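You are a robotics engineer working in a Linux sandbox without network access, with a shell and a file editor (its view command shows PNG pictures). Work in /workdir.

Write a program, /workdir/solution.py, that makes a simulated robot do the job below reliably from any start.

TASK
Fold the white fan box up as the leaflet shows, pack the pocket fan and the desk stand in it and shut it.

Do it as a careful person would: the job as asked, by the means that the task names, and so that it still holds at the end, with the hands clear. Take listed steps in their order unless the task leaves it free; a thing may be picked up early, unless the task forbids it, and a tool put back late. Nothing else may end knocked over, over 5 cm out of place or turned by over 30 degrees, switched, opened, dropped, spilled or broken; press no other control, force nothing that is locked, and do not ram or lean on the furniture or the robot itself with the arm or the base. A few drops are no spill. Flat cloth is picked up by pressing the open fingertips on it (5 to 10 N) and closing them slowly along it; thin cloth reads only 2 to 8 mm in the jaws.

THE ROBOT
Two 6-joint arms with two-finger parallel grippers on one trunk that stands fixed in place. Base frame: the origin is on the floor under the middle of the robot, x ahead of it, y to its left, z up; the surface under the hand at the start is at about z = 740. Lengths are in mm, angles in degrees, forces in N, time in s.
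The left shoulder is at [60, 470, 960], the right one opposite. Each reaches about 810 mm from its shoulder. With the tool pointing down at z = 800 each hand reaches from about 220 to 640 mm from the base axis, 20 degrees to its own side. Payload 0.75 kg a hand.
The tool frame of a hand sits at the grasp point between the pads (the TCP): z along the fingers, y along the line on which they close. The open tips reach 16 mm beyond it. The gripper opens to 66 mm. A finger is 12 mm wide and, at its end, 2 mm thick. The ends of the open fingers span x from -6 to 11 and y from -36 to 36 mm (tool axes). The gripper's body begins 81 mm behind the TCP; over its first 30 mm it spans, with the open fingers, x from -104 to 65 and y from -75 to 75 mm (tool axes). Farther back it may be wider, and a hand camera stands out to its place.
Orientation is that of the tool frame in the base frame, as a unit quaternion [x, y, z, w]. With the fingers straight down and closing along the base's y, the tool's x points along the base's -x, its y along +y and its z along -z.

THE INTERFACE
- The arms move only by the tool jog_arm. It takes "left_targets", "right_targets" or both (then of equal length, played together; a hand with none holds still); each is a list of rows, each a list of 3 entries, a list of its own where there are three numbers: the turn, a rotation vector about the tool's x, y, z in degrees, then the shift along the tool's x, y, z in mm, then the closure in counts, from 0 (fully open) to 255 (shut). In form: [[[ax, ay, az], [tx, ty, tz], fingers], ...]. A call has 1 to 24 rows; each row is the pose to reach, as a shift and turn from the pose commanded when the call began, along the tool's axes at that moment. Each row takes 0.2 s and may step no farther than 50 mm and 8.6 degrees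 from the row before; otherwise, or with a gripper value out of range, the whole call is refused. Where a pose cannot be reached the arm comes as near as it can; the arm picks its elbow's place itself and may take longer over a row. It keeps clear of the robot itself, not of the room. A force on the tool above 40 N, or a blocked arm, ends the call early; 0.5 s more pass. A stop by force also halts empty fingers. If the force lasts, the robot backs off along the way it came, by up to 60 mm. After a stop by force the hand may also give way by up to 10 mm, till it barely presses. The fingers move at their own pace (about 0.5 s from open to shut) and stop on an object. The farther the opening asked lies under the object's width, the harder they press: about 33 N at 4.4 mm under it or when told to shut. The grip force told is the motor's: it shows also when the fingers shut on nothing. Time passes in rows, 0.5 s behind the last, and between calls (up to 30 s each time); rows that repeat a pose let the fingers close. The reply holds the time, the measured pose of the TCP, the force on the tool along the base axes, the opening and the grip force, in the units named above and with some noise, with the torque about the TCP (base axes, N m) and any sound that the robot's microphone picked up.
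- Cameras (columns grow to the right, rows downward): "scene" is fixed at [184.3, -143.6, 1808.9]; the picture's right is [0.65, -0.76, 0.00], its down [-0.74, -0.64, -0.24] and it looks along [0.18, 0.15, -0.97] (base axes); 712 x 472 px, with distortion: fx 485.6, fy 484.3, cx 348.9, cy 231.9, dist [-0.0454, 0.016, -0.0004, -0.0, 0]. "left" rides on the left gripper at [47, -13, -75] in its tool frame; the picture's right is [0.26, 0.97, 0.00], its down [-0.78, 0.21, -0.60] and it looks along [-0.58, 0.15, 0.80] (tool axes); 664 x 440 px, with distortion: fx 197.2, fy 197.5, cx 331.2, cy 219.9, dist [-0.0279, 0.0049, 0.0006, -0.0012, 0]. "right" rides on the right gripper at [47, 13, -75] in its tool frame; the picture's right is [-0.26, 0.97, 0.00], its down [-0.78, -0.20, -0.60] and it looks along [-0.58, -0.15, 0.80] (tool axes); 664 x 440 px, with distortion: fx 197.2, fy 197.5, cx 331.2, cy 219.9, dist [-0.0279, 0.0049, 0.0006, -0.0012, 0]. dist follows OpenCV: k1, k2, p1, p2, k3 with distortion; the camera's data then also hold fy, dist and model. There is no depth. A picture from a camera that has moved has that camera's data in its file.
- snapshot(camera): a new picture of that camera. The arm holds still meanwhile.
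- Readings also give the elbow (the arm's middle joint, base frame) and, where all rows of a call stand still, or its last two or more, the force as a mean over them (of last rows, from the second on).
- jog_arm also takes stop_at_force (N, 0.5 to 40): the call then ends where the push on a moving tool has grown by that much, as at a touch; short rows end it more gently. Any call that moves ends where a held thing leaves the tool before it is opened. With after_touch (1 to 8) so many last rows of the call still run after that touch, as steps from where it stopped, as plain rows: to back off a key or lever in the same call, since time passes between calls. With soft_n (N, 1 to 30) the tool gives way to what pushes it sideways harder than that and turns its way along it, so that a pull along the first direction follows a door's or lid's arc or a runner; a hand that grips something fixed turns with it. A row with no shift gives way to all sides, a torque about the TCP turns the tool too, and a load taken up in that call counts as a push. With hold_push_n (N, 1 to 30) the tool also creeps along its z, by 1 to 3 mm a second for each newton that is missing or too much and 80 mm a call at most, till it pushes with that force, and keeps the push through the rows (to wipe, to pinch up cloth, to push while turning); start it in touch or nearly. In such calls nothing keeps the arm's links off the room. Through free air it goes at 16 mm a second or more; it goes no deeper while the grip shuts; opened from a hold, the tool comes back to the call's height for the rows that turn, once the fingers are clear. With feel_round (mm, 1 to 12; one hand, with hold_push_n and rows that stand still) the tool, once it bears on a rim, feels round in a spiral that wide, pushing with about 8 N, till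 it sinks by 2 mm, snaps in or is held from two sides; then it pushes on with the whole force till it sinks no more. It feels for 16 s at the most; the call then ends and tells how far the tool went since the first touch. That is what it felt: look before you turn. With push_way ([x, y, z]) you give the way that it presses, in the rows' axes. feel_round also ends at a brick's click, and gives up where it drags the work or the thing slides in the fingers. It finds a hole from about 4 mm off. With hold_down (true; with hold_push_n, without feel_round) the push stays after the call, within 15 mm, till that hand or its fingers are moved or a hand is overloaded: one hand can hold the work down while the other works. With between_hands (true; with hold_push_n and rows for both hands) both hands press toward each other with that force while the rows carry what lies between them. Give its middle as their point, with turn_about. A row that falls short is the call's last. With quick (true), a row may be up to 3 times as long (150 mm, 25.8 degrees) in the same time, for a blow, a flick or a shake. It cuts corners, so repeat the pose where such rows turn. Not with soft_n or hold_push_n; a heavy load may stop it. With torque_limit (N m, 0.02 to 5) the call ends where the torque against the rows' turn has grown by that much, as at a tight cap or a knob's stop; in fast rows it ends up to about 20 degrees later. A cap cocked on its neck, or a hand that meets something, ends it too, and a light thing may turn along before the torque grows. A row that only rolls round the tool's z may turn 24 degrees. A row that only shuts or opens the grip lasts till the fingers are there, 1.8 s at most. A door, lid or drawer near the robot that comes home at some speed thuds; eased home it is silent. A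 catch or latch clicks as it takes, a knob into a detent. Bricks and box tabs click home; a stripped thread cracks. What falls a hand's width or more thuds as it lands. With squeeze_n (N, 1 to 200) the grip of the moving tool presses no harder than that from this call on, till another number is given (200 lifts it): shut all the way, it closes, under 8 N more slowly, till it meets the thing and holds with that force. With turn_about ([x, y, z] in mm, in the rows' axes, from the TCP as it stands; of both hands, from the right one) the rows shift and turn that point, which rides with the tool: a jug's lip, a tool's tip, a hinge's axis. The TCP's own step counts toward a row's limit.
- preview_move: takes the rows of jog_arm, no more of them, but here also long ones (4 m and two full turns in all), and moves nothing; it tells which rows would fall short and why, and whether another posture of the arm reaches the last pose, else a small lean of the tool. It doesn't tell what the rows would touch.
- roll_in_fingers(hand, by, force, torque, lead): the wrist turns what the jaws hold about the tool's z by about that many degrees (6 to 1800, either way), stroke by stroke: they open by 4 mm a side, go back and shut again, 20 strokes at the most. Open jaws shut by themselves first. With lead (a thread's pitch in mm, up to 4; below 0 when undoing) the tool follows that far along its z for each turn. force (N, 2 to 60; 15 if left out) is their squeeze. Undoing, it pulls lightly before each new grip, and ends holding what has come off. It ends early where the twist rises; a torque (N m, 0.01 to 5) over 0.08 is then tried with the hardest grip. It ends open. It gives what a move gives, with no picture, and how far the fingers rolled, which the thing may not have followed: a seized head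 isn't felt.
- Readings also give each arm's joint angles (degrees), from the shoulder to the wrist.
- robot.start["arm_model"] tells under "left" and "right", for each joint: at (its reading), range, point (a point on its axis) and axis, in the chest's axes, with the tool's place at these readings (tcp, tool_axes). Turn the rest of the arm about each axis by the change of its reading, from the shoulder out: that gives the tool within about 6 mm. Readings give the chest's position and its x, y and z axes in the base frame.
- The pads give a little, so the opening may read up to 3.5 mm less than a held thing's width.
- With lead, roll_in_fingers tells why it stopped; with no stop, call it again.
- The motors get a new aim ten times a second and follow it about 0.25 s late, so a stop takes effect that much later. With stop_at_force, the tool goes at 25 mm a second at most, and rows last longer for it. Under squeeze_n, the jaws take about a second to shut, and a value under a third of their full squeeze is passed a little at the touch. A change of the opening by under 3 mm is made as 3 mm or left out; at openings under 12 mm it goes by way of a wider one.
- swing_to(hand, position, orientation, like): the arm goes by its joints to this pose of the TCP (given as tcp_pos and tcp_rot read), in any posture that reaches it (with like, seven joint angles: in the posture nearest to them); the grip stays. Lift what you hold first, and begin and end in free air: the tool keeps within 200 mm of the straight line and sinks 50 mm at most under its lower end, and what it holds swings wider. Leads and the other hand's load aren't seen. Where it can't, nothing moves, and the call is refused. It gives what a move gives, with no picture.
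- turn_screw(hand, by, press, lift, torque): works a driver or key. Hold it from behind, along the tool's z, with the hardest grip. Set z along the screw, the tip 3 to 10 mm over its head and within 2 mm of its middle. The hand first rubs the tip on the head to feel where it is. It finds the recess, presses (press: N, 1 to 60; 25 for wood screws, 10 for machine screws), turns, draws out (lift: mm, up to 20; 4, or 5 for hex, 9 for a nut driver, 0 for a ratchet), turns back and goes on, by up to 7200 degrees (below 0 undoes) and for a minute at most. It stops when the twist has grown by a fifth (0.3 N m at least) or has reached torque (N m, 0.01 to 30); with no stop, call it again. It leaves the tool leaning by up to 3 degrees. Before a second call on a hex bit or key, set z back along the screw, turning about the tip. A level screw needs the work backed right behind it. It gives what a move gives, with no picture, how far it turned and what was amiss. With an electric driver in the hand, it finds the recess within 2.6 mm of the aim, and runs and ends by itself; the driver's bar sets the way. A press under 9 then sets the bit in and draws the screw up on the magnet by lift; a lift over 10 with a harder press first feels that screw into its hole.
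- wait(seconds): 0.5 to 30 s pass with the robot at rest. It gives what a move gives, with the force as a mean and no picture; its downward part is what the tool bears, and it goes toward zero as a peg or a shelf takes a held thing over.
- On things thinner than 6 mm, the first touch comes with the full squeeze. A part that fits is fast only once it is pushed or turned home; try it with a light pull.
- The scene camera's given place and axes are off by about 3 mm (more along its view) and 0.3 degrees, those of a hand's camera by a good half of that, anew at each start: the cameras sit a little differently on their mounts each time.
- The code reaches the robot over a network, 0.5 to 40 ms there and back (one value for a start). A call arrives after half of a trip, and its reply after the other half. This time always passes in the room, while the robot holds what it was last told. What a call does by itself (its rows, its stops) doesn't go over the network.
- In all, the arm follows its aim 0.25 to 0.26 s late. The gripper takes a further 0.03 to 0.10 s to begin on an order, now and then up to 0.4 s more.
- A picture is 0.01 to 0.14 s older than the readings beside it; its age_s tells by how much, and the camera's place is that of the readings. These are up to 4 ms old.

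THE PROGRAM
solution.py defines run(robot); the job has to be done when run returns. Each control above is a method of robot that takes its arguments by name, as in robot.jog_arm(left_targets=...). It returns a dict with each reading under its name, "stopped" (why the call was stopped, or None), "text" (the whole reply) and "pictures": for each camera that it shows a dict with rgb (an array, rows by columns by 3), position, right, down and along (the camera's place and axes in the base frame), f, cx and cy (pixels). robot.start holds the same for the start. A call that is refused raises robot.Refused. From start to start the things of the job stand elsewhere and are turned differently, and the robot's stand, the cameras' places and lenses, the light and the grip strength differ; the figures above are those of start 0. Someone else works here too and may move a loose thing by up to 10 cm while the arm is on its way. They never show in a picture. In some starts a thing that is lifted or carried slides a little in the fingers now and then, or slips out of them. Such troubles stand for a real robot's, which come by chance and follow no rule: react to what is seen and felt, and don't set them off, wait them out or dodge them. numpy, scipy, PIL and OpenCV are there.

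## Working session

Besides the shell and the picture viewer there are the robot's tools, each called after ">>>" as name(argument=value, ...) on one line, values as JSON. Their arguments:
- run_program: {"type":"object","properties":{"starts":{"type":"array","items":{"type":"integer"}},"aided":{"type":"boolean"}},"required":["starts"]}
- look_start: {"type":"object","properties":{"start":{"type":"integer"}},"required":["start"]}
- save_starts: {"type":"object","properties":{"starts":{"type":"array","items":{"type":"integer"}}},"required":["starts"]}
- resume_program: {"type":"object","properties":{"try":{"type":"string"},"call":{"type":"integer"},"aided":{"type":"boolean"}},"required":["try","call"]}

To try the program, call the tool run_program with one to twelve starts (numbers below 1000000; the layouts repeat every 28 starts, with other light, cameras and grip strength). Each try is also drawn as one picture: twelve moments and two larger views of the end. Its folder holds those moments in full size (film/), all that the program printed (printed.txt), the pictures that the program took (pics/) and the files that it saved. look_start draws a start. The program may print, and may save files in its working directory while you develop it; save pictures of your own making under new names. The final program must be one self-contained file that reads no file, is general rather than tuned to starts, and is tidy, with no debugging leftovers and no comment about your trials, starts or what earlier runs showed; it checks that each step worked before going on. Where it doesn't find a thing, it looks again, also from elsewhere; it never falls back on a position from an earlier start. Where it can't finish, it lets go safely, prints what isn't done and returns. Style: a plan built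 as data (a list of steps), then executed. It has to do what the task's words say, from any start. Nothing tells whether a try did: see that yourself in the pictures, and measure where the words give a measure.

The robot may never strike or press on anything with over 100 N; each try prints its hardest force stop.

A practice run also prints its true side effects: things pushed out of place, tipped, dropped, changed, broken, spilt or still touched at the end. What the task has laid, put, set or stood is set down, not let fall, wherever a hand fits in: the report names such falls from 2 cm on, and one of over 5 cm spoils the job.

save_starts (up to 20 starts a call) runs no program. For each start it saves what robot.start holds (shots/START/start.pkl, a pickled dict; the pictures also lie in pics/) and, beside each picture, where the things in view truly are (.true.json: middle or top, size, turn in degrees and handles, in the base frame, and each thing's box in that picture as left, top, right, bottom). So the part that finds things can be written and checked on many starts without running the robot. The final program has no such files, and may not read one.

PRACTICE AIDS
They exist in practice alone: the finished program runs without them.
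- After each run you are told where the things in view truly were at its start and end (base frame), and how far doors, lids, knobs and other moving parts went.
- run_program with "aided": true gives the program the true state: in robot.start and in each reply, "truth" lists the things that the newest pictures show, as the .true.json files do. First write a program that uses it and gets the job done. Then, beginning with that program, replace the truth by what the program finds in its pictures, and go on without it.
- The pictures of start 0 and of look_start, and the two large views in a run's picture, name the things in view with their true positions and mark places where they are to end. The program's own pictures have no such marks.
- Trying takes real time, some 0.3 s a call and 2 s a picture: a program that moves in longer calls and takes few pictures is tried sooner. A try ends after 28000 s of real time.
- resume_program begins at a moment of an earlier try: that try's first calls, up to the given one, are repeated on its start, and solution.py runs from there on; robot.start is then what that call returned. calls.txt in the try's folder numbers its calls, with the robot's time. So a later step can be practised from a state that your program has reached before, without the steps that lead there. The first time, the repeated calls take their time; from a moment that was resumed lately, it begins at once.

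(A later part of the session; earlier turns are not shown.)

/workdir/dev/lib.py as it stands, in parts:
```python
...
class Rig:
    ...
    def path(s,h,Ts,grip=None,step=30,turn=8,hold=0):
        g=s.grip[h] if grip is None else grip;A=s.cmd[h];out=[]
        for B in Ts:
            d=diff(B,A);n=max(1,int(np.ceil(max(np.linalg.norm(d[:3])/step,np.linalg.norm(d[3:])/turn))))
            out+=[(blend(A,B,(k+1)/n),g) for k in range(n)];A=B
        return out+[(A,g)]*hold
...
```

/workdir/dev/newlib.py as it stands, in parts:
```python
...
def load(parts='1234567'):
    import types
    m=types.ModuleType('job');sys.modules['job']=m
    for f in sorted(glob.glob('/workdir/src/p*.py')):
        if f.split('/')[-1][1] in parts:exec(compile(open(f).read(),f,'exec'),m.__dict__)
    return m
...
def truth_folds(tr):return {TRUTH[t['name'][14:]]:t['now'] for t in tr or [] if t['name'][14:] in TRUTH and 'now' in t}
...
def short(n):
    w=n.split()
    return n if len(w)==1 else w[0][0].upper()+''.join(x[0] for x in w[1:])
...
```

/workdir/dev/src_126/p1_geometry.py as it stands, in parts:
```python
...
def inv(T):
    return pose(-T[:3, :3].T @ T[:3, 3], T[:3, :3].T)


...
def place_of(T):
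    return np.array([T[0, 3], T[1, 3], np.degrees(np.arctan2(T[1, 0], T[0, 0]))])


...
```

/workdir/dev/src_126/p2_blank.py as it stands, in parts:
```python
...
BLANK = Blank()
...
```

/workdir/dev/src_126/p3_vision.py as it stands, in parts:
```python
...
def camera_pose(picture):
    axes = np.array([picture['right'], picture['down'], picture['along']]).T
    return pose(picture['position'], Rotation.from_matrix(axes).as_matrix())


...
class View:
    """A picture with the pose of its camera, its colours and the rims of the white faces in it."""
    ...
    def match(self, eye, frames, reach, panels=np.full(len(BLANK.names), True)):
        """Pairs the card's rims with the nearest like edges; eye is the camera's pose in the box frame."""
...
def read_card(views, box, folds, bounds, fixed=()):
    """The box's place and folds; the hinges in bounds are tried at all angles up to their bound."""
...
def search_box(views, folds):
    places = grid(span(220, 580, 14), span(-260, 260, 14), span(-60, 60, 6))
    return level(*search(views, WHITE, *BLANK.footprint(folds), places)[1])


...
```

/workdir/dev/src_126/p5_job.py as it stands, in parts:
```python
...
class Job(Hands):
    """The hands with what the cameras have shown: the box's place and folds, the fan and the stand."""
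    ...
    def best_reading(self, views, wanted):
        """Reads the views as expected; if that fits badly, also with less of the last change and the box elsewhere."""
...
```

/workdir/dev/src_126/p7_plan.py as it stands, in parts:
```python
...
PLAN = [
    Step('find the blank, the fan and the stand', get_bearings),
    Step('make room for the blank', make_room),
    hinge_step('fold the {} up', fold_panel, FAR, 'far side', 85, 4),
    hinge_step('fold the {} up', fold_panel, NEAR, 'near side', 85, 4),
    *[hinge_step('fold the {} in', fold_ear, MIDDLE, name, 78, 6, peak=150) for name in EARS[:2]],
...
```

View /tmp/m.png

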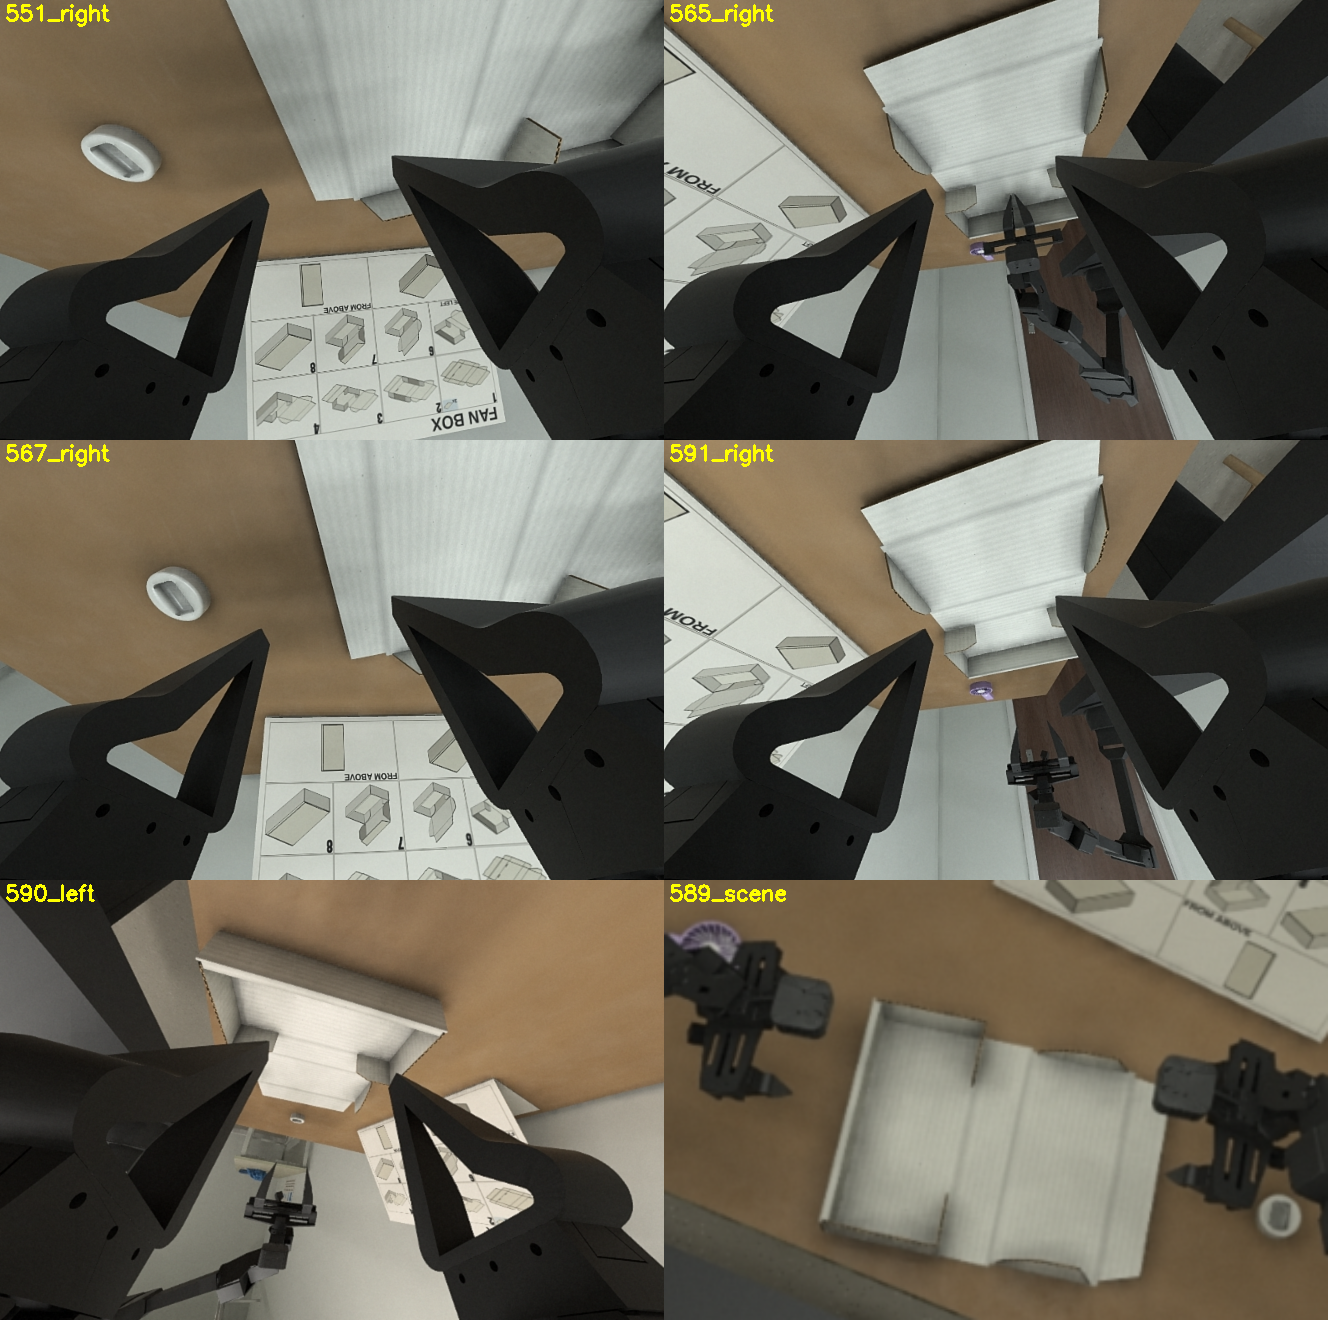

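```bash
cd /workdir && cat dev/newlib.py && cat src/p2_blank.py && cat > dev/f309.py <<'EOF'
import sys;sys.path.insert(0,'/workdir/dev')
from newlib import *
import json
m=load()
def pic(name,R='runs/126_start309/pics/'):
    p=json.load(open(R+name+'.json'));p['rgb']=cv2.imread(R+name+'.png')[...,::-1].copy();return p
def ref(n):
    s=pickle.load(open(f'runs/127_start309/shots/{n:04d}.pkl','rb'));return s
def view(name,n):
    s=ref(n);p=pic(name);assert s['cam'] in name
    return m.View(s['cam'],p,m.camera_pose(p)@m.inv(m.camera_pose(s['pic']))@s['eye'],s['cast'])
st=pickle.load(open('runs/127_start309/state16.pkl','rb'))
job=m.Job.__new__(m.Job);job.__dict__.update(st['job'])
def show(t,f):print(t,np.round(m.place_of(f.box),1),f.found,f.sought,round(f.share,2),{k:round(v) for k,v in f.folds.items() if k in('back','lid','flap','far wing','near wing')})
if __name__=='__main__':
    v0=[view('543_scene',542),view('544_left',543)]
    f=m.read_card(v0,m.search_box(v0,job.folds),job.folds,{},job.fixed);show('before',f);job.box=f.box
    v1=[view('564_scene',518),view('565_right',519)]
    job.folds['flap']=12
    f=job.best_reading(v1,{'flap':12});show('pinched',f);job.box,job.folds,job.seen=f.box,f.folds,dict(f.folds)
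    v2=[view('589_scene',542),view('590_left',543),view('591_right',544)]
    job.folds['flap']=66
    f=job.best_reading(v2,{'flap':52});show('after',f)
    for a in (15,25,35,45,55,66):
        show(a,m.read_card(v2,job.box,{**job.folds,'flap':a},{},job.fixed))
        show('  +scan',m.read_card(v2,job.box,{**job.folds,'flap':a},{'flap':82},job.fixed))
EOF
ulimit -v 2500000; export OMP_NUM_THREADS=1; python3 dev/f309.py
```

```text
import sys,glob,pickle,json,time
import numpy as np,cv2
np.set_printoptions(precision=1,suppress=True,linewidth=200)
def load(parts='1234567'):
    import types
    m=types.ModuleType('job');sys.modules['job']=m
    for f in sorted(glob.glob('/workdir/src/p*.py')):
        if f.split('/')[-1][1] in parts:exec(compile(open(f).read(),f,'exec'),m.__dict__)
    return m
TRUTH={'front wall':'front','wall top':'rim','inner wall':'inner','back wall':'back','lid':'lid','lid flap':'flap'}
for a,b in(('left','far'),('right','near')):
    TRUTH.update({a+' side':b+' side',a+' front ear':b+' front ear',a+' back ear':b+' back ear',a+' lid wing':b+' wing'})
def truth_folds(tr):return {TRUTH[t['name'][14:]]:t['now'] for t in tr or [] if t['name'][14:] in TRUTH and 'now' in t}
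def truth_of(tr,n):
    t=[t for t in tr or [] if t['name']==n]
    return np.array([*t[0]['centre'][:2],(t[0]['yaw']+(180 if 'box' in n else 0)+180)%360-180]) if t else None
def short(n):
    w=n.split()
    return n if len(w)==1 else w[0][0].upper()+''.join(x[0] for x in w[1:])
def sheet(ims,out='/tmp/m.png',cols=3):
    h=max(i.shape[0] for i in ims);w=max(i.shape[1] for i in ims);W=np.zeros((h*((len(ims)+cols-1)//cols),w*cols,3),np.uint8)
    for k,i in enumerate(ims):W[h*(k//cols):h*(k//cols)+i.shape[0],w*(k%cols):w*(k%cols)+i.shape[1]]=i
    cv2.imwrite(out,W[...,::-1])
def overlay(m,v,eye,box,folds,S=2,size=(640,400),edges=True,tag=''):
    im=cv2.resize(v.picture['rgb'],None,fx=S,fy=S,interpolation=cv2.INTER_CUBIC)
    if edges:
        for p in v.edges[False]:
            y,x=int(p[1]*S+S/2),int(p[0]*S+S/2)
            if 0<=y<im.shape[0] and 0<=x<im.shape[1]:im[y,x]=(0,0,255)
    pts,loc,pan,n,miss,found=v.match(m.inv(box)@eye,m.BLANK.frames(folds),2.5);px=v.project(loc)
    for p,f in zip(px,found):cv2.circle(im,(int(p[0]*S+S/2),int(p[1]*S+S/2)),1,(0,200,0) if f else(255,0,0),-1)
    c=(px.max(0)+px.min(0))/2*S if len(px) else np.array(im.shape[1::-1])/2
    im=cv2.getRectSubPix(im,size,tuple(map(float,c)))
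    if v.camera!='scene':im=im[::-1,::-1].copy()
    cv2.putText(im,tag,(4,14),0,.5,(255,255,0));return im
# ---------------------------------------------------------------- the blank

CARD = 2.8
HALF = CARD / 2
Panel = namedtuple('Panel', 'parent point axis outline')


def both_halves(points):
    return points + [(-u, v) for u, v in points[::-1]]


def make_panels():
    """Each panel with the panel it hangs on, a point and the axis of its crease, and its flat outline."""
    panels = {
        'base': Panel(None, None, None, both_halves([(126.5, -64.1), (126.5, 64.1)])),
        'front': Panel('base', (0, 64.1), (1, 0), both_halves([(127.5, 64.1), (127.5, 117.2)])),
        'rim': Panel('front', (0, 117.2), (1, 0), both_halves([(123.5, 117.2), (123.5, 123.9)])),
        'inner': Panel('rim', (0, 123.9), (1, 0), both_halves(
            [(123.5, 123.9), (120.5, 175.5), (87.5, 175.5), (85.5, 178.5), (54.5, 178.5), (52.5, 175.5)])),
        'back': Panel('base', (0, -64.1), (-1, 0), both_halves([(126.5, -117), (126.5, -64.1)])),
        'lid': Panel('back', (0, -117), (-1, 0), both_halves([(122, -235.2), (122, -117)])),
        'flap': Panel('lid', (0, -235.2), (-1, 0), both_halves([(105, -279.7), (117, -235.2)]))}
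    side = np.array([(126.5, -60.7), (179.7, -60.7), (179.7, 60.7), (126.5, 60.7)])
    ear = np.array([(129.8, 60.7), (177.5, 60.7), (177.5, 101), (167.7, 120.7), (129.8, 120.7)])
    wing = np.array([(122, -123.5), (132, -126.5), (141, -133), (150, -143), (159, -157), (167, -172),
                     (167, -211), (122, -228)])
    for su, end in ((1, 'far'), (-1, 'near')):
        panels[f'{end} side'] = Panel('base', (su * 126.5, 0), (0, -su), side * (su, 1))
        panels[f'{end} front ear'] = Panel(f'{end} side', (0, 60.7), (1, 0), ear * (su, 1))
        panels[f'{end} back ear'] = Panel(f'{end} side', (0, -60.7), (-1, 0), ear * (su, -1))
        panels[f'{end} wing'] = Panel('lid', (su * 122, 0), (0, -su), wing * (su, 1))
    return panels


class Blank:
    """The shape of the card at given folds, and which of its edges a camera sees."""
    panels = make_panels()
    names = list(panels)
    hinges = names[1:]

    def __init__(self):
        self.map = np.full((1200, 1200), -1, np.int32)
        samples = []
        for k, panel in enumerate(self.panels.values()):
            outline = np.array(panel.outline, float)
            cv2.fillPoly(self.map, [np.round(outline * 2 + 600).astype(np.int32)], k)
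            outward = np.sign(cv2.contourArea(outline.astype(np.float32), True))
            for a, b in zip(outline, np.roll(outline, -1, 0)):
                count, along = max(1, int(np.linalg.norm(b - a) / 5)), normed(b - a)
                for t in (np.arange(count) + .5) / count:
                    samples.append([*(a + t * (b - a)), HALF, outward * along[1], -outward * along[0], 0, k])
        samples = np.array(samples)
        self.point, self.outward, self.panel = samples[:, :3], samples[:, 3:6], samples[:, 6].astype(int)
        self.is_cut = self.panel_at(self.point + 1.2 * self.outward) < 0
        self.carried = np.array([[self.hangs_on(name, hinge) for hinge in self.hinges] for name in self.names])

    def hangs_on(self, name, hinge):
        return name is not None and (name == hinge or self.hangs_on(self.panels[name].parent, hinge))

    def panel_at(self, flat_points):
        cell = np.clip(np.round(flat_points[:, :2] * 2 + 600), 0, 1199).astype(int)
        return self.map[cell[:, 1], cell[:, 0]]

    def frames(self, folds):
        frames = {'base': np.eye(4)}
        for name in self.hinges:
            parent, point, axis, _ = self.panels[name]
            R, point = turn(np.r_[axis, 0] * folds[name]), np.r_[point, HALF]
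            frames[name] = frames[parent] @ pose(point - R @ point, R)
        return np.array(list(frames.values()))

    def first_hits(self, frames, eye, targets, but=-1):
        """Where the rays from eye to the targets first meet a panel, as a share of their length."""
        nearest = np.full(len(targets), np.inf)
        for k, frame in enumerate(frames):
            origin, rays = apply(inv(frame), eye), (targets - eye) @ frame[:3, :3]
            share = (HALF - origin[2]) / np.where(np.abs(rays[:, 2]) < 1e-6, 1e-6, rays[:, 2])
            hit = (share > 0) & (self.panel_at(origin + share[:, None] * rays) == k) & (but != k)
            nearest = np.where(hit, np.minimum(nearest, share), nearest)
        return nearest

    def white_rims(self, frames, eye, focal, panels):
        """Points where a white face of the chosen panels ends against the table or a brown cut edge, as seen from eye.

        Returns the points, the ways out of the face across the view, their panels and whether the
        table lies behind them.
        """
        chosen = panels[self.panel]
        panel, frame = self.panel[chosen], frames[self.panel[chosen]]
        middle = np.einsum('nij,nj->ni', frame[:, :3, :3], self.point[chosen]) + frame[:, :3, 3]
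        outward = np.einsum('nij,nj->ni', frame[:, :3, :3], self.outward[chosen])
        distance, sight = np.linalg.norm(eye - middle, axis=1), normed(eye - middle)
        squareness = (frame[:, :3, 2] * sight).sum(1)
        points = middle + HALF * np.sign(squareness)[:, None] * frame[:, :3, 2]
        across = normed(np.cross(np.cross(frame[:, :3, 2], outward), sight))
        across *= np.sign((across * outward).sum(1))[:, None]
        pixel = distance / focal
        hidden = self.first_hits(frames, eye, points - 1.5 * outward, panel) < 1 - 2 / distance
        near_table = points[:, 2] < 220 * sight[:, 2]
        bare = near_table & np.isinf(self.first_hits(frames, eye, points + (3.5 * pixel)[:, None] * across))
        cut_shows = self.is_cut[chosen] & (CARD * (outward * sight).sum(1) > .8 * pixel)
        seen = ~hidden & (np.abs(squareness) > .12) & (bare | cut_shows)
        return points[seen], across[seen], panel[seen], bare[seen]

    def footprint(self, folds):
        """Points on the card as it shows from above, and points on the table around it."""
        u, v = span(-216, 216, 12), span(-312, 216, 12)
        points = np.c_[grid(u, v), np.zeros(len(u) * len(v))]
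        share = self.first_hits(self.frames(folds), np.array([0, 0, 1e4]), points)
        covered = np.isfinite(share)
        points[covered, 2] = 1e4 * (1 - share[covered])
        near = cv2.dilate(covered.reshape(len(u), -1).astype(np.uint8), np.ones((5, 5), np.uint8)).ravel() > 0
        return points[covered][::5], points[near & ~covered][::3]


BLANK = Blank()
EARS = [f'{end} {wall} ear' for wall in ('front', 'back') for end in ('far', 'near')]


def disc(x, radius, angles):
    return [(x + radius * unit(a)[0], radius * unit(a)[1]) for a in angles]


def fan_outline(grow):
    handle = [(x, s * (15 + grow)) for x in span(8, 72, 16) for s in (1, -1)]
    return disc(-42, 38 + grow, span(45, 315, 30)) + handle + [(80 + grow, y) for y in (-8, 0, 8)]


def stand_outline(grow):
    return disc(0, 23 + grow, span(0, 340, 20))


# Pairs of a thing's colour and the colour around it; glare turns the purple fan pale.
PURPLE, PALE, WHITE = ('purple', 'not purple'), ('pale', 'wood'), ('white', 'wood')
Thing = namedtuple('Thing', 'on_table outline height turns clear_score')
THINGS = {'fan': Thing(PALE, fan_outline, 22, span(0, 345, 15), .6), 'stand': Thing(WHITE, stand_outline, 17, [0], .7)}


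def outline_of(name, place):
    return apply(level(*place), [(x, y, 0) for x, y in THINGS[name].outline(0)])


before [400.6  31.5  10.1] 472 565 0.84 {'back': -2, 'lid': 2, 'flap': -1, 'far wing': 96, 'near wing': 95}
pinched [402.1  28.3  10. ] 522 588 0.89 {'back': -3, 'lid': 4, 'flap': 14, 'far wing': 96, 'near wing': 96}
after [400.9  31.4  10.2] 640 842 0.76 {'back': -2, 'lid': -3, 'flap': 63, 'far wing': 92, 'near wing': 92}
15 [400.7  30.2  10. ] 732 842 0.87 {'back': -2, 'lid': 3, 'flap': 15, 'far wing': 96, 'near wing': 96}
  +scan [400.8  30.1  10. ] 731 846 0.86 {'back': -2, 'lid': 3, 'flap': 16, 'far wing': 96, 'near wing': 96}
25 [400.8  29.8  10. ] 733 852 0.86 {'back': -2, 'lid': 2, 'flap': 17, 'far wing': 96, 'near wing': 96}
  +scan [400.8  30.   10. ] 734 854 0.86 {'back': -2, 'lid': 3, 'flap': 16, 'far wing': 96, 'near wing': 96}
35 [400.8  29.6  10. ] 735 861 0.85 {'back': -1, 'lid': 2, 'flap': 19, 'far wing': 96, 'near wing': 96}
  +scan [400.8  30.   10. ] 734 855 0.86 {'back': -2, 'lid': 2, 'flap': 16, 'far wing': 96, 'near wing': 96}
45 [400.9  29.4  10. ] 734 862 0.85 {'back': -1, 'lid': 1, 'flap': 20, 'far wing': 96, 'near wing': 96}
  +scan [400.8  29.9  10. ] 735 859 0.86 {'back': -1, 'lid': 2, 'flap': 17, 'far wing': 96, 'near wing': 96}
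55 [400.7  30.5  10. ] 702 840 0.84 {'back': -1, 'lid': -1, 'flap': 35, 'far wing': 94, 'near wing': 95}
  +scan [400.8  29.9  10. ] 734 852 0.86 {'back': -1, 'lid': 2, 'flap': 17, 'far wing': 96, 'near wing': 96}
66 [400.7  31.2  10.1] 649 850 0.76 {'back': -2, 'lid': -3, 'flap': 59, 'far wing': 92, 'near wing': 92}
  +scan [400.9  31.4  10.2] 640 842 0.76 {'back': -2, 'lid': -3, 'flap': 63, 'far wing': 92, 'near wing': 92}
```

```bash
cd /workdir && cat > dev/readings.py <<'EOF'
"""Replays logged surveys: all guesses, with truth."""
import sys,re,os;sys.path.insert(0,'/workdir/dev')
from newlib import *
m=load()
out=[]
for d in [d for r in sys.argv[2:] for d in sorted(glob.glob(f'runs/{r}*'))]:
    step=0;seen=None
    for l in open(d+'/out.txt'):
        g=re.match(r'(\d+) == (\d+)',l)
        if g:step=int(g[2]);st=pickle.load(open(f'{d}/state{step}.pkl','rb'))['job'];seen=dict(st['seen']);continue
        g=re.match(r'(\d+) survey',l)
        if not g:continue
        n=int(g[1]);shots=[]
        while os.path.exists(f'{d}/shots/{n:04d}.pkl'):
            s=pickle.load(open(f'{d}/shots/{n:04d}.pkl','rb'));shots.insert(0,s);n-=1
            if s['cam']=='scene':break
        names=[k for k in m.BLANK.hinges if ' '+short(k)+'*=' in l]
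        if not names or not shots:continue
        views=[]
        for s in shots:
            p=dict(s['pic']);p['rgb']=cv2.imdecode(p['rgb'],1);views.append(m.View(s['cam'],p,s['eye'],s['cast']))
        s=shots[-1];folds0=s['folds'];truth=truth_folds(s['truth'])
        wanted={names[0]:12} if len(names)==1 and folds0[names[0]]==12 else m.PLAN[step].wanted
        if set(wanted)!=set(names):wanted={k:folds0[k] for k in names}
        fixed=pickle.load(open(f'{d}/state{step+1}.pkl','rb'))['job']['fixed'] if os.path.exists(f'{d}/state{step+1}.pkl') and step!=13 else st['fixed']
        ears={k:folds0[k] for k in m.EARS if m.BLANK.panels[k].parent in wanted}
        bounds={k:a+30 for k,a in {**wanted,**ears}.items() if k not in fixed}
        if not bounds:continue
        res=[]
        for part in (1,.5,0):
            folds={**folds0,**{k:part*folds0[k]+(1-part)*seen[k] for k in bounds}}
            t=time.process_time();f=m.read_card(views,s['box'],folds,bounds,fixed)
            res.append(dict(found=f.found,share=f.share,folds=f.folds,t=time.process_time()-t))
        seen=dict(res[0]['folds'])
        out.append(dict(run=d[5:],n=int(g[1]),step=step,bounds=list(bounds),res=res,truth=truth,expected=folds0))
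    pickle.dump(out,open(sys.argv[1],'wb'))
EOF
ulimit -v 2500000; export OMP_NUM_THREADS=1; nproc; (timeout 3000 python3 dev/readings.py /tmp/rd1.pkl 119 122 > /tmp/rd1.log 2>&1 &) ; (timeout 3000 python3 dev/readings.py /tmp/rd2.pkl 123 127 > /tmp/rd2.log 2>&1 &) ; sleep 45; cat /tmp/rd?.log; ls -la /tmp/rd*
cat > solution.py <<'EOF'
def run(robot):
    for cam in ('right','left'):
        r=robot.snapshot(camera=cam)
        print([(t['name'][14:],t.get('now'),t['centre']) for t in r['truth'] if t['name'][14:] in ('','lid flap','lid')])
    print(r['text'])
EOF
grep -v "s [a-z_]*$" runs/126_start308/calls.txt | head
```

```text
1
-rw-r--r-- 1 agent agent 0 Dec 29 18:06 /tmp/rd1.log
-rw-r--r-- 1 agent agent 0 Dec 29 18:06 /tmp/rd2.log
```

>>> resume_program(try="126_start309", call=532, aided=true)

```text
start 309: the program ran to its end; ended at 800 s after 2 calls; force stops 0; side effects: fan box is still touched; fan box flap is still touched; picture: runs/128_start309/film.png
truly, at the start (base frame, mm): white fan box middle [415.0, -42.0, 741.0], turned 178.0 degrees; pocket fan middle [498.0, 366.0, 751.0], turned 101.0 degrees; white fan box inside top [415.0, -43.0, 743.0], turned 178.0 degrees; desk stand middle [467.0, -378.0, 748.0], turned 8.0 degrees; white fan box lid middle [410.0, -218.0, 741.0], turned to -0.0 degrees (shut 90.0, open 0.0); white fan box lid flap middle [407.0, -299.0, 741.0], turned to -0.0 degrees (shut 90.0, open 0.0); white fan box back wall middle [412.0, -132.0, 741.0], turned to -0.0 degrees (shut 90.0, open 0.0); white fan box right lid wing middle [268.0, -217.0, 741.0], turned to 0.0 degrees (shut 90.0, open 0.0); white fan box left lid wing middle [551.0, -225.0, 741.0], turned to 0.0 degrees (shut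 90.0, open 0.0); white fan box right back ear middle [259.0, -127.0, 741.0], turned to 0.0 degrees (shut 90.0, open 0.0); white fan box left back ear middle [565.0, -136.0, 741.0], turned to 0.0 degrees (shut 90.0, open 0.0); white fan box right front ear middle [265.0, 53.0, 741.0], turned to -0.0 degrees (shut 90.0, open 0.0); white fan box right side middle [262.0, -37.0, 741.0], turned to 0.0 degrees (shut 90.0, open 0.0); white fan box wall top middle [418.0, 79.0, 741.0], turned to -0.0 degrees (shut 90.0, open 0.0); white fan box front wall middle [418.0, 49.0, 741.0], turned to -0.0 degrees (shut 90.0, open 0.0); white fan box inner wall middle [419.0, 108.0, 741.0], turned to -0.0 degrees (shut 90.0, open 0.0)
truly, at the end (base frame, mm): white fan box middle [401.0, 33.0, 741.0], turned -170.0 degrees; pocket fan middle [498.0, 366.0, 751.0], turned 101.0 degrees; white fan box inside top [401.0, 32.0, 743.0], turned -170.0 degrees; desk stand middle [467.0, -378.0, 748.0], turned 8.0 degrees; white fan box lid flap middle [446.0, -215.0, 770.0], turned to 26.9 degrees (shut 90.0, open 0.0); white fan box inner wall middle [391.0, 90.0, 769.0], turned to 89.7 degrees (shut 90.0, open 0.0); white fan box front wall middle [390.0, 97.0, 768.0], turned to 89.5 degrees (shut 90.0, open 0.0); white fan box wall top middle [390.0, 93.0, 795.0], turned to 89.6 degrees (shut 90.0, open 0.0); white fan box back wall middle [417.0, -56.0, 743.0], turned to 2.8 degrees (shut 90.0, open 0.0); white fan box lid middle [432.0, -140.0, 751.0], turned to 3.7 degrees (shut 90.0, open 0.0); white fan box left front ear middle [486.0, 111.0, 768.0], turned to 89.6 degrees (shut 90.0, open 0.0); white fan box left back ear middle [508.0, -8.0, 768.0], turned to 91.0 degrees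 (shut 90.0, open 0.0); white fan box right back ear middle [316.0, -43.0, 768.0], turned to 92.0 degrees (shut 90.0, open 0.0); white fan box left side middle [526.0, 56.0, 768.0], turned to 89.6 degrees (shut 90.0, open 0.0); white fan box right side middle [276.0, 11.0, 768.0], turned to 89.6 degrees (shut 90.0, open 0.0); white fan box left lid wing middle [551.0, -119.0, 770.0], turned to 95.1 degrees (shut 90.0, open 0.0)
truly, parts that move: white fan box lid turns from 90 (shut) to 0 (open) degrees: -0 at the start, -0.3 to 3.7 on the way, 3.7 at the end; white fan box lid flap turns from 90 (shut) to 0 (open) degrees: -0 at the start, -0 to 35.4 on the way, 26.9 at the end; white fan box back wall turns from 90 (shut) to 0 (open) degrees: -0 at the start, -0.1 to 2.8 on the way, 2.8 at the end; white fan box right lid wing turns from 90 (shut) to 0 (open) degrees: 0 at the start, 0 to 168.2 on the way, 96.7 at the end; white fan box left lid wing turns from 90 (shut) to 0 (open) degrees: 0 at the start, 0 to 166.2 on the way, 95.1 at the end; white fan box right back ear turns from 90 (shut) to 0 (open) degrees: 0 at the start, -26.3 to 160.4 on the way, 92 at the end; white fan box left back ear turns from 90 (shut) to 0 (open) degrees: 0 at the start, -27.1 to 159.2 on the way, 91 at the end; white fan box right front ear turns from 90 (shut) to 0 (open) degrees: -0 at the start, -26.4 to 152.2 on the way, 89.6 at the end
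[('', None, [401.0, 33.0, 741.0]), ('', None, [498.0, 366.0, 751.0]), ('', None, [467.0, -378.0, 748.0]), ('lid flap', 26.9, [446.0, -215.0, 770.0]), ('lid', 3.7, [432.0, -140.0, 751.0])]
[('', None, [401.0, 33.0, 741.0]), ('', None, [498.0, 366.0, 751.0]), ('', None, [467.0, -378.0, 748.0]), ('lid flap', 26.9, [446.0, -215.0, 770.0]), ('lid', 3.7, [432.0, -140.0, 751.0])]
taken
```

```bash
cd /workdir && cp dev/solution_126.py solution.py; cat /tmp/rd?.log; ls -la /tmp/rd*; pgrep -af readings; ls runs/128_start309/pics; python3 - <<'EOF'
import cv2,numpy as np,glob
ims=[cv2.imread(f) for f in sorted(glob.glob('/workdir/runs/128_start309/pics/*.png'))[-2:]]
cv2.imwrite('/tmp/m.png',np.hstack([i[:440,:664] for i in ims]))
EOF
```

```text
-rw-r--r-- 1 agent agent      0 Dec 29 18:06 /tmp/rd1.log
-rw-r--r-- 1 agent agent 805714 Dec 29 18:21 /tmp/rd1.pkl
-rw-r--r-- 1 agent agent      0 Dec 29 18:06 /tmp/rd2.log
-rw-r--r-- 1 agent agent 397221 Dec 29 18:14 /tmp/rd2.pkl
585_right.json
585_right.png
586_left.json
586_left.png
```

View /tmp/m.png

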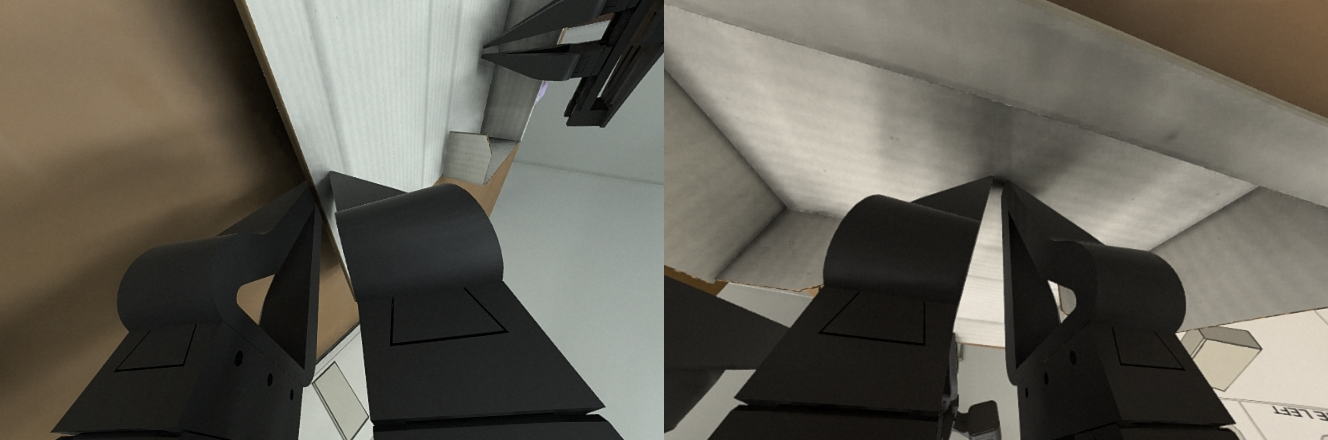

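```bash
cd /workdir && python3 - <<'EOF'
import pickle,numpy as np
R=pickle.load(open('/tmp/rd1.pkl','rb'))+pickle.load(open('/tmp/rd2.pkl','rb'))
print(len(R),'time',np.mean([r['res'][0]['t'] for r in R]))
def err(r,k):
    e=[abs(r['res'][k]['folds'][b]-r['truth'][b]) for b in r['bounds'] if b in r['truth']]
    return max(e) if e else 0
def old(r):
    for k in range(3):
        if r['res'][k]['share']>.75:return k
    return int(np.argmax([x['found']*x['share'] for x in r['res']]))
def new(r,b):return int(np.argmax([x['found']*x['share']*w for x,w in zip(r['res'],(b,1,1))]))
for name,f in [('old',old)]+[(b,lambda r,b=b:new(r,b)) for b in (1,1.02,1.05,1.1)]:
    e=np.array([err(r,f(r)) for r in R]);print(name,'mean',e.mean().round(2),'>6',(e>6).sum(),'>10',(e>10).sum(),'>20',(e>20).sum(),'changed',sum(f(r)!=0 for r in R))
print('first shares pct',np.percentile([r['res'][0]['share'] for r in R],[0,1,5,25,50]).round(2))
for r in R:
    k=new(r,1.02)
    if abs(err(r,k)-err(r,0))>3 or err(r,k)>10:
        print(r['run'],r['n'],r['step'],k,[(round(x['found']*x['share']),round(x['share'],2),[round(x['folds'][b]) for b in r['bounds']]) for x in r['res']],[round(r['truth'].get(b,-99)) for b in r['bounds']])
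EOF
for d in runs/119* runs/122* runs/123* runs/127*; do awk '/== 16/{f=1} /== 17/{f=0} f && /wring_over:(197|202|206)/ {match($0,/flap=[-0-9]+/); printf "%s ", (RSTART?substr($0,RSTART+5,RLENGTH-5):"-")} f && /glance right/ {g=$0} END{split(g,a," "); print a[10]}' $d/out.txt; done
```

```text
715 time 0.6068681372811187
old mean 3.45 >6 42 >10 30 >20 18 changed 18
1 mean 3.87 >6 46 >10 36 >20 20 changed 288
1.02 mean 3.78 >6 41 >10 34 >20 20 changed 45
1.05 mean 3.78 >6 41 >10 33 >20 20 changed 32
1.1 mean 3.56 >6 42 >10 32 >20 18 changed 21
first shares pct [0.62 0.71 0.76 0.84 0.89]
119_start196 395 13 0 [(619, np.float64(0.85), [87, -2]), (620, np.float64(0.85), [87, -2]), (613, np.float64(0.85), [87, -2])] [90, 86]
119_start197 410 13 0 [(452, np.float64(0.77), [87, -3]), (451, np.float64(0.77), [87, -3]), (450, np.float64(0.77), [87, -2])] [90, 86]
119_start198 439 13 0 [(489, np.float64(0.78), [86, -2]), (488, np.float64(0.78), [85, -1]), (453, np.float64(0.79), [88, 55])] [90, 87]
119_start199 425 13 0 [(537, np.float64(0.81), [87, -3]), (538, np.float64(0.81), [87, -3]), (532, np.float64(0.81), [86, -2])] [90, 86]
119_start200 394 13 1 [(550, np.float64(0.82), [88, 98]), (579, np.float64(0.82), [86, -1]), (572, np.float64(0.82), [86, -1])] [90, 86]
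119_start200 521 16 2 [(527, np.float64(0.76), [57]), (697, np.float64(0.87), [17]), (699, np.float64(0.87), [16])] [18]
119_start200 642 20 1 [(508, np.float64(0.8), [100, 83]), (610, np.float64(0.82), [101, 80]), (492, np.float64(0.87), [86, 91])] [88, 95]
119_start201 451 13 2 [(565, np.float64(0.83), [88, 98]), (595, np.float64(0.84), [88, -5]), (596, np.float64(0.84), [88, -5])] [90, 91]
119_start202 433 13 0 [(598, np.float64(0.86), [87, -2]), (598, np.float64(0.86), [87, -2]), (597, np.float64(0.86), [87, -2])] [90, 86]
119_start203 405 13 1 [(465, np.float64(0.81), [89, 97]), (524, np.float64(0.85), [88, 98]), (522, np.float64(0.85), [89, 98])] [90, 86]
119_start204 449 13 0 [(483, np.float64(0.77), [87, -3]), (483, np.float64(0.77), [87, -3]), (470, np.float64(0.75), [86, -2])] [90, 87]
119_start205 422 13 0 [(561, np.float64(0.8), [87, 97]), (559, np.float64(0.79), [87, 97]), (475, np.float64(0.75), [86, 22])] [90, 86]
119_start205 555 16 1 [(426, np.float64(0.71), [72]), (446, np.float64(0.75), [66]), (344, np.float64(0.64), [31])] [66]
119_start205 681 20 2 [(298, np.float64(0.69), [90, 88]), (298, np.float64(0.68), [90, 88]), (440, np.float64(0.71), [99, 84])] [88, 95]
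122_start206 421 13 0 [(570, np.float64(0.82), [86, -1]), (567, np.float64(0.82), [86, -1]), (566, np.float64(0.81), [86, -1])] [90, 86]
122_start206 549 16 2 [(403, np.float64(0.7), [56]), (554, np.float64(0.82), [17]), (556, np.float64(0.82), [16])] [19]
122_start208 410 13 0 [(601, np.float64(0.85), [87, -2]), (599, np.float64(0.84), [87, -2]), (596, np.float64(0.84), [86, -2])] [90, 87]
122_start209 457 13 0 [(493, np.float64(0.75), [88, 98]), (493, np.float64(0.75), [88, 98]), (497, np.float64(0.75), [88, 98])] [90, 87]
122_start209 587 16 1 [(446, np.float64(0.73), [40]), (521, np.float64(0.79), [20]), (521, np.float64(0.78), [19])] [20]
122_start210 430 13 0 [(489, np.float64(0.81), [87, -3]), (489, np.float64(0.81), [87, -3]), (491, np.float64(0.81), [86, -3])] [90, 86]
122_start211 440 13 0 [(478, np.float64(0.82), [88, -4]), (478, np.float64(0.82), [88, -4]), (479, np.float64(0.82), [88, -3])] [90, 87]
122_start212 437 13 1 [(515, np.float64(0.83), [88, 22]), (525, np.float64(0.86), [88, 22]), (525, np.float64(0.86), [88, 22])] [90, 86]
122_start212 692 20 0 [(457, np.float64(0.75), [99, 80]), (379, np.float64(0.79), [84, 93]), (459, np.float64(0.75), [99, 80])] [88, 95]
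122_start214 427 13 2 [(431, np.float64(0.79), [89, 98]), (432, np.float64(0.79), [89, 98]), (519, np.float64(0.83), [85, -1])] [90, 86]
123_start215 439 13 0 [(607, np.float64(0.84), [87, -3]), (604, np.float64(0.84), [87, -3]), (598, np.float64(0.83), [86, -2])] [90, 86]
123_start215 704 20 1 [(422, np.float64(0.71), [99, 81]), (440, np.float64(0.72), [99, 81]), (377, np.float64(0.85), [85, 92])] [88, 95]
123_start216 395 13 0 [(579, np.float64(0.88), [88, -4]), (579, np.float64(0.88), [88, -4]), (564, np.float64(0.86), [88, -4])] [90, 86]
123_start217 418 13 0 [(426, np.float64(0.75), [89, 98]), (426, np.float64(0.75), [89, 98]), (426, np.float64(0.75), [89, 98])] [90, 87]
123_start218 446 13 0 [(510, np.float64(0.82), [86, -3]), (503, np.float64(0.82), [86, -2]), (496, np.float64(0.8), [86, -3])] [90, 86]
123_start218 700 20 1 [(341, np.float64(0.84), [85, 92]), (394, np.float64(0.77), [103, 77]), (338, np.float64(0.84), [85, 92])] [88, 95]
123_start219 514 16 2 [(458, np.float64(0.7), [42]), (482, np.float64(0.73), [23]), (484, np.float64(0.73), [22])] [23]
123_start219 675 20 2 [(298, np.float64(0.68), [89, 89]), (299, np.float64(0.68), [88, 89]), (318, np.float64(0.62), [100, 82])] [88, 95]
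123_start220 372 12 2 [(287, np.float64(0.64), [28, 62]), (531, np.float64(0.86), [52, 55]), (532, np.float64(0.86), [52, 56])] [51, 55]
123_start220 421 13 0 [(550, np.float64(0.83), [88, 98]), (549, np.float64(0.83), [88, 98]), (547, np.float64(0.82), [88, 98])] [90, 86]
123_start221 455 13 2 [(524, np.float64(0.85), [88, 22]), (524, np.float64(0.85), [88, 22]), (543, np.float64(0.88), [87, 24])] [90, 87]
123_start221 584 16 1 [(500, np.float64(0.74), [59]), (638, np.float64(0.89), [17]), (636, np.float64(0.89), [16])] [18]
123_start221 741 20 2 [(345, np.float64(0.78), [84, 92]), (340, np.float64(0.74), [84, 92]), (490, np.float64(0.77), [101, 79])] [88, 95]
123_start222 433 13 0 [(515, np.float64(0.85), [89, 98]), (518, np.float64(0.85), [89, 98]), (518, np.float64(0.85), [89, 98])] [90, 86]
123_start223 438 13 1 [(497, np.float64(0.85), [88, 20]), (513, np.float64(0.88), [87, 24]), (505, np.float64(0.86), [85, 22])] [90, 86]
123_start223 568 16 1 [(421, np.float64(0.75), [56]), (442, np.float64(0.8), [50]), (402, np.float64(0.73), [29])] [65]
123_start223 694 20 2 [(379, np.float64(0.85), [89, 89]), (348, np.float64(0.86), [87, 90]), (475, np.float64(0.91), [88, 95])] [88, 95]
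127_start309 365 12 2 [(446, np.float64(0.84), [42, 66]), (556, np.float64(0.93), [52, 58]), (557, np.float64(0.93), [52, 58])] [51, 58]
127_start309 412 13 0 [(542, np.float64(0.81), [86, -2]), (439, np.float64(0.77), [88, 113]), (436, np.float64(0.76), [88, 113])] [90, 88]
66 - -0.1,2.7,0.3
- - - - -1.0,-4.0,-0.5
- - 1.0,0.6,0.2
- - 5.2,-2.1,-0.0
- - -4.7,-2.2,-0.6
- - -3.2,-1.7,0.6
- - -2.2,-0.9,0.2
- - 2.1,-2.4,-0.7
- - 4.8,0.9,0.1
- - 2.8,2.3,-0.3
47 - - - 66 - 116 - 1.3,1.2,0.2
66 - 116 - -2.4,1.1,0.0
56 - 116 - 1.2,1.8,0.6
51 - - - 67 - 116 - 1.9,-3.6,-0.1
67 - 117 - 4.6,-3.4,0.0
62 - 117 - 4.7,-2.1,-0.8
68 - 115 - 1.1,5.5,0.7
66 - 117 - 4.0,-0.8,0.0
68 - 117 - -0.3,0.0,-0.4
55 - 117 - -0.7,4.9,-0.1
56 - 116 - 6.9,1.5,0.5
62 - 116 - 2.6,1.9,0.5
61 - 118 - -5.8,2.2,0.6
49 - - - 67 - 116 - 2.0,-1.1,-0.1
67 - 117 - -8.0,-2.1,-0.6
47 - - - 56 - 117 - 5.6,1.6,-0.2
46 - 118 - 0.6,1.0,-0.2
62 - 116 - 6.9,-4.9,-0.6
36 61 33 46 118 - 0.5,-3.5,0.0
```

```bash
cd /workdir && python3 - <<'EOF'
import pickle,numpy as np
R=pickle.load(open('/tmp/rd1.pkl','rb'))+pickle.load(open('/tmp/rd2.pkl','rb'))
R=[r for r in R if r['step']!=13]
def err(r,k):
    e=[abs(r['res'][k]['folds'][b]-r['truth'][b]) for b in r['bounds'] if b in r['truth']]
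    return max(e) if e else 0
def old(r,t=.75):
    for k in range(3):
        if r['res'][k]['share']>t:return k
    return int(np.argmax([x['found']*x['share'] for x in r['res']]))
def sh(r,b,p):return int(np.argmax([x['found']**p*(x['share']+w) for x,w in zip(r['res'],(b,0,0))]))
C=[('old',old),('old.82',lambda r:old(r,.82))]+[((b,p),lambda r,b=b,p=p:sh(r,b,p)) for b in (0,.02,.04) for p in (0,.1,.2,.35,.5,1)]
for name,f in C:
    e=np.array([err(r,f(r)) for r in R]);print(name,'mean',e.mean().round(2),'>6',(e>6).sum(),'>10',(e>10).sum(),'>20',(e>20).sum(),'changed',sum(f(r)!=0 for r in R))
for r in R:
    k=sh(r,.02,.2)
    if abs(err(r,k)-err(r,old(r)))>3 or err(r,k)>7:
        print(r['run'],r['n'],r['step'],k,old(r),[(int(x['found']),round(float(x['share']),2),[round(x['folds'][b]) for b in r['bounds']]) for x in r['res']],[round(r['truth'].get(b,-99)) for b in r['bounds']])
EOF
sed -n '/^def raise_back/,$p' src/p6_handling.py
```

```text
old mean 1.31 >6 13 >10 5 >20 1 changed 17
old.82 mean 1.33 >6 15 >10 7 >20 0 changed 70
(0, 0) mean 1.31 >6 12 >10 4 >20 0 changed 270
(0, 0.1) mean 1.32 >6 12 >10 5 >20 0 changed 275
(0, 0.2) mean 1.31 >6 12 >10 5 >20 0 changed 269
(0, 0.35) mean 1.34 >6 14 >10 7 >20 0 changed 268
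(0, 0.5) mean 1.37 >6 15 >10 8 >20 0 changed 269
(0, 1) mean 1.41 >6 17 >10 10 >20 0 changed 272
(0.02, 0) mean 1.2 >6 7 >10 2 >20 0 changed 20
(0.02, 0.1) mean 1.21 >6 8 >10 3 >20 0 changed 21
(0.02, 0.2) mean 1.24 >6 9 >10 4 >20 0 changed 24
(0.02, 0.35) mean 1.25 >6 10 >10 5 >20 0 changed 25
(0.02, 0.5) mean 1.27 >6 11 >10 6 >20 0 changed 29
(0.02, 1) mean 1.3 >6 12 >10 8 >20 0 changed 34
(0.04, 0) mean 1.24 >6 9 >10 3 >20 0 changed 15
(0.04, 0.1) mean 1.24 >6 9 >10 4 >20 0 changed 16
(0.04, 0.2) mean 1.27 >6 10 >10 5 >20 0 changed 16
(0.04, 0.35) mean 1.28 >6 11 >10 6 >20 0 changed 18
(0.04, 0.5) mean 1.3 >6 12 >10 7 >20 0 changed 20
(0.04, 1) mean 1.3 >6 12 >10 7 >20 0 changed 27
119_start200 521 16 2 0 [(698, 0.76, [57]), (802, 0.87, [17]), (803, 0.87, [16])] [18]
119_start200 642 20 2 0 [(638, 0.8, [100, 83]), (741, 0.82, [101, 80]), (563, 0.87, [86, 91])] [88, 95]
119_start205 681 20 2 2 [(435, 0.69, [90, 88]), (441, 0.68, [90, 88]), (616, 0.71, [99, 84])] [88, 95]
122_start207 658 20 2 0 [(498, 0.76, [89, 89]), (498, 0.77, [88, 89]), (523, 0.79, [90, 88])] [88, 95]
122_start209 743 20 0 2 [(476, 0.74, [90, 88]), (192, 0.51, [57, 66]), (473, 0.75, [90, 88])] [88, 95]
122_start212 692 20 0 0 [(608, 0.75, [99, 80]), (480, 0.79, [84, 93]), (611, 0.75, [99, 80])] [88, 95]
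123_start219 675 20 0 2 [(440, 0.68, [89, 89]), (438, 0.68, [88, 89]), (514, 0.62, [100, 82])] [88, 95]
123_start221 741 20 2 0 [(441, 0.78, [84, 92]), (459, 0.74, [84, 92]), (638, 0.77, [101, 79])] [88, 95]
123_start223 568 16 1 0 [(561, 0.75, [56]), (553, 0.8, [50]), (553, 0.73, [29])] [65]
123_start223 694 20 2 0 [(445, 0.85, [89, 89]), (402, 0.86, [87, 90]), (522, 0.91, [88, 95])] [88, 95]
127_start309 365 12 2 0 [(528, 0.84, [42, 66]), (598, 0.93, [52, 58]), (598, 0.93, [52, 58])] [51, 58]
def raise_back(job, peak=65):
    """Takes the near wing and lifts the lid by it, so that the back wall stays bent a little."""
    def at(back, depth=15, width=None, force=0):
        point, inward = on_lid(back, 0, 46 + (depth - 15) * min(1, 55 / depth) - 3, depth)
        lean = min(job.folds['near wing'], 102) - 90
        R = turn([-back, 0, 0]) @ turn([0, lean, 0]) @ attitude(90, 35)
        return Aim(pose([-122 + depth * np.tan(np.radians(lean)), *point], R), width, (0, *(force * inward)))

    hold_rim(job)
    back = job.folds['back']
    job.go(right=[at(back, 110, OPEN)])
    job.glance('right')
    job.go(right=[at(back, 55, 28)])
    job.go(step=8, right=[at(back, 15)])
    job.grip('right', 0, squeeze=25, rest=5)
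    job.go(step=8, swing=4, rest=2, right=[at(a, force=2.5) for a in span(back + 5, peak + 5 * job.attempt, 5)])
    job.wait(8)
    job.go(step=10, right=[at(a) for a in np.linspace(peak, .55 * peak, 4)])
    job.grip('right', 28)
    job.go(step=15, right=[at(.55 * peak, 55), at(.55 * peak, 90)])
    job.folds['back'] = 25
    job.go(step=12, left=[pushing(0, 0, 0), job.risen('left', 120)])


def behind_lid(back, lid, push=(0, 0), lean=55):
    """The right hand's fingertips on the outside of the lid; under its end while it is still low."""
    R = attitude(90, lean)
    if back + lid < 58:
        point = on_lid(back, lid, 119.6, -HALF)[0] + 30 * unit(lean - 103) + 9.4 * R[1:, 0]
    else:
        r = np.interp(back + lid, [58, 90], [82, 60])
        point = on_lid(back, lid, r, -HALF - TIP_HALF * abs(unit(180 - back - lid - lean)[1]))[0]
    return Aim(pose([-10, *point], R), 50, np.r_[0, push])


def before_box(v, z):
    return pose([-10, v, z], attitude(-90, 50))


def shoehorn(v, z, force=0):
    """The left hand tilted so that the outer face of one finger stands upright, with its tip at (v, z)."""
    return Aim(finger_at((-10, v, z), attitude(0, 5, -27), -1, 40), 40, np.r_[0, force * unit(195)])


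def flap_tip(lid, flap):
    return on_lid(90, lid, 118.2, 0)[0] + 44.5 * unit(90 - lid - flap)


def tip_lid_over(job, last=56):
    """Pushes the back wall up and the lid over, till a push from above keeps it so without the left hand."""
    back, lid = job.folds['back'], job.folds['lid']
    hold_rim(job)
    start = behind_lid(back, lid).pose
    job.go(right=[Aim(pose([0, v, z]) @ start, 50) for v, z in ((-70, max(180 - start[2, 3], 0)), (-70, 0), (-12, 0))])
    job.go(step=10, right=[behind_lid(a, lid, 2.5 * unit(90 - a - lid)) for a in np.linspace(back, 90, 9)])
    job.follow(5, 8, right=[behind_lid(90, a, 5.5 * unit(-a)) for a in np.linspace(max(lid, 8), last, 6)])
    job.go(rest=1, left=[pushing(0, 0, -18)], right=[pushing(0, 1.5, -5.5)])
    job.go(step=12, left=[pushing(0, 0, -force) for force in (12, 7, 3, 0)] + [
        before_box(v, z) for v, z in ((75, 66), (115, 90), (110, 145))])
    job.folds['back'] = 90
    job.watch('left', {'lid': last + 1})


def tuck_flap(job, bent=110):
    """Bends the flap in by its edge with a left finger, and lowers the lid till the flap has slid down it into the box."""
    lid, flap = job.folds['lid'], job.folds['flap']
    offset = inv(job.box) @ job.arms['right'].tip() @ inv(behind_lid(90, lid).pose)

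    def lead(stages, most=6):
        tips = [flap_tip(at, angle) + (3, np.interp(angle, [flap, bent], [-14, -11])) for at, angle, _ in stages]
        right = [behind_lid(90, at, force * unit(-at) + (2, 0)) for at, _, force in stages]
        job.follow({'left': (0, 7, 3), 'right': (0, 6, most)}, left=[shoehorn(v, max(z, 47), 6.5) for v, z in tips],
                   right=[aim._replace(pose=offset @ aim.pose) for aim in right])

    v, z = flap_tip(lid, flap)
    job.go(left=[shoehorn(v + 30, z + 10), shoehorn(v + 14, z - 10)])
    job.go(step=5, left=[shoehorn(v + 3, z - 14)])
    low = np.clip(lid, 56, 62)
    lead([(low, angle, 7.5) for angle in (*np.linspace(flap + 10, bent, 6), bent)], most=0)
    if job.aimed('left')[1, 3] - (inv(job.box) @ job.arms['left'].tip())[1, 3] < -4:
        raise Trouble('the flap does not bend in')
    lead([(angle, bent, 8) for angle in np.linspace(low + 3, 68, 3)])
    if job.arms['left'].lag()[2] < -8:
        raise Trouble('the finger that guides the flap stands on the front wall')
    lead([(angle, bent, force) for angle, force in ((70, 9), (72, 10), (75, 11), (75, 11))])
    job.go(step=4, left=[shoehorn(54, 52), shoehorn(62, 62), shoehorn(70, 72)])
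    job.go(left=[before_box(110, 145)], right=[pushing(0, 1, -7)])
    job.watch('left', {'lid': 89, 'flap': 90}, {'lid': 75, 'flap': 98}, {'lid': 75, 'flap': 65})
    if job.folds['back'] + job.folds['lid'] < 170 and job.folds['flap'] < 82:
        raise Trouble('the flap is not behind the front wall')


def lid_is_home(job):
    return 'flap' in job.fixed and job.folds['back'] + job.folds['lid'] > 174


def shut_lid(job):
    job.fixed.discard('flap')
    if job.folds['back'] + job.folds['lid'] < 165:
        tip_lid_over(job)
        tuck_flap(job)
    else:
        job.go(right=[behind_lid(90, 50)])
    job.go(step=4, right=[behind_lid(90, 92, (0, -8), 45)])
    job.go(rest=3, right=[pushing(0, 0, -16)])
    job.wait(6)
    job.lift_off('right', height=150)
    job.folds.update(back=88, lid=94)
    job.fix(flap=85)
    job.wait(5)
```

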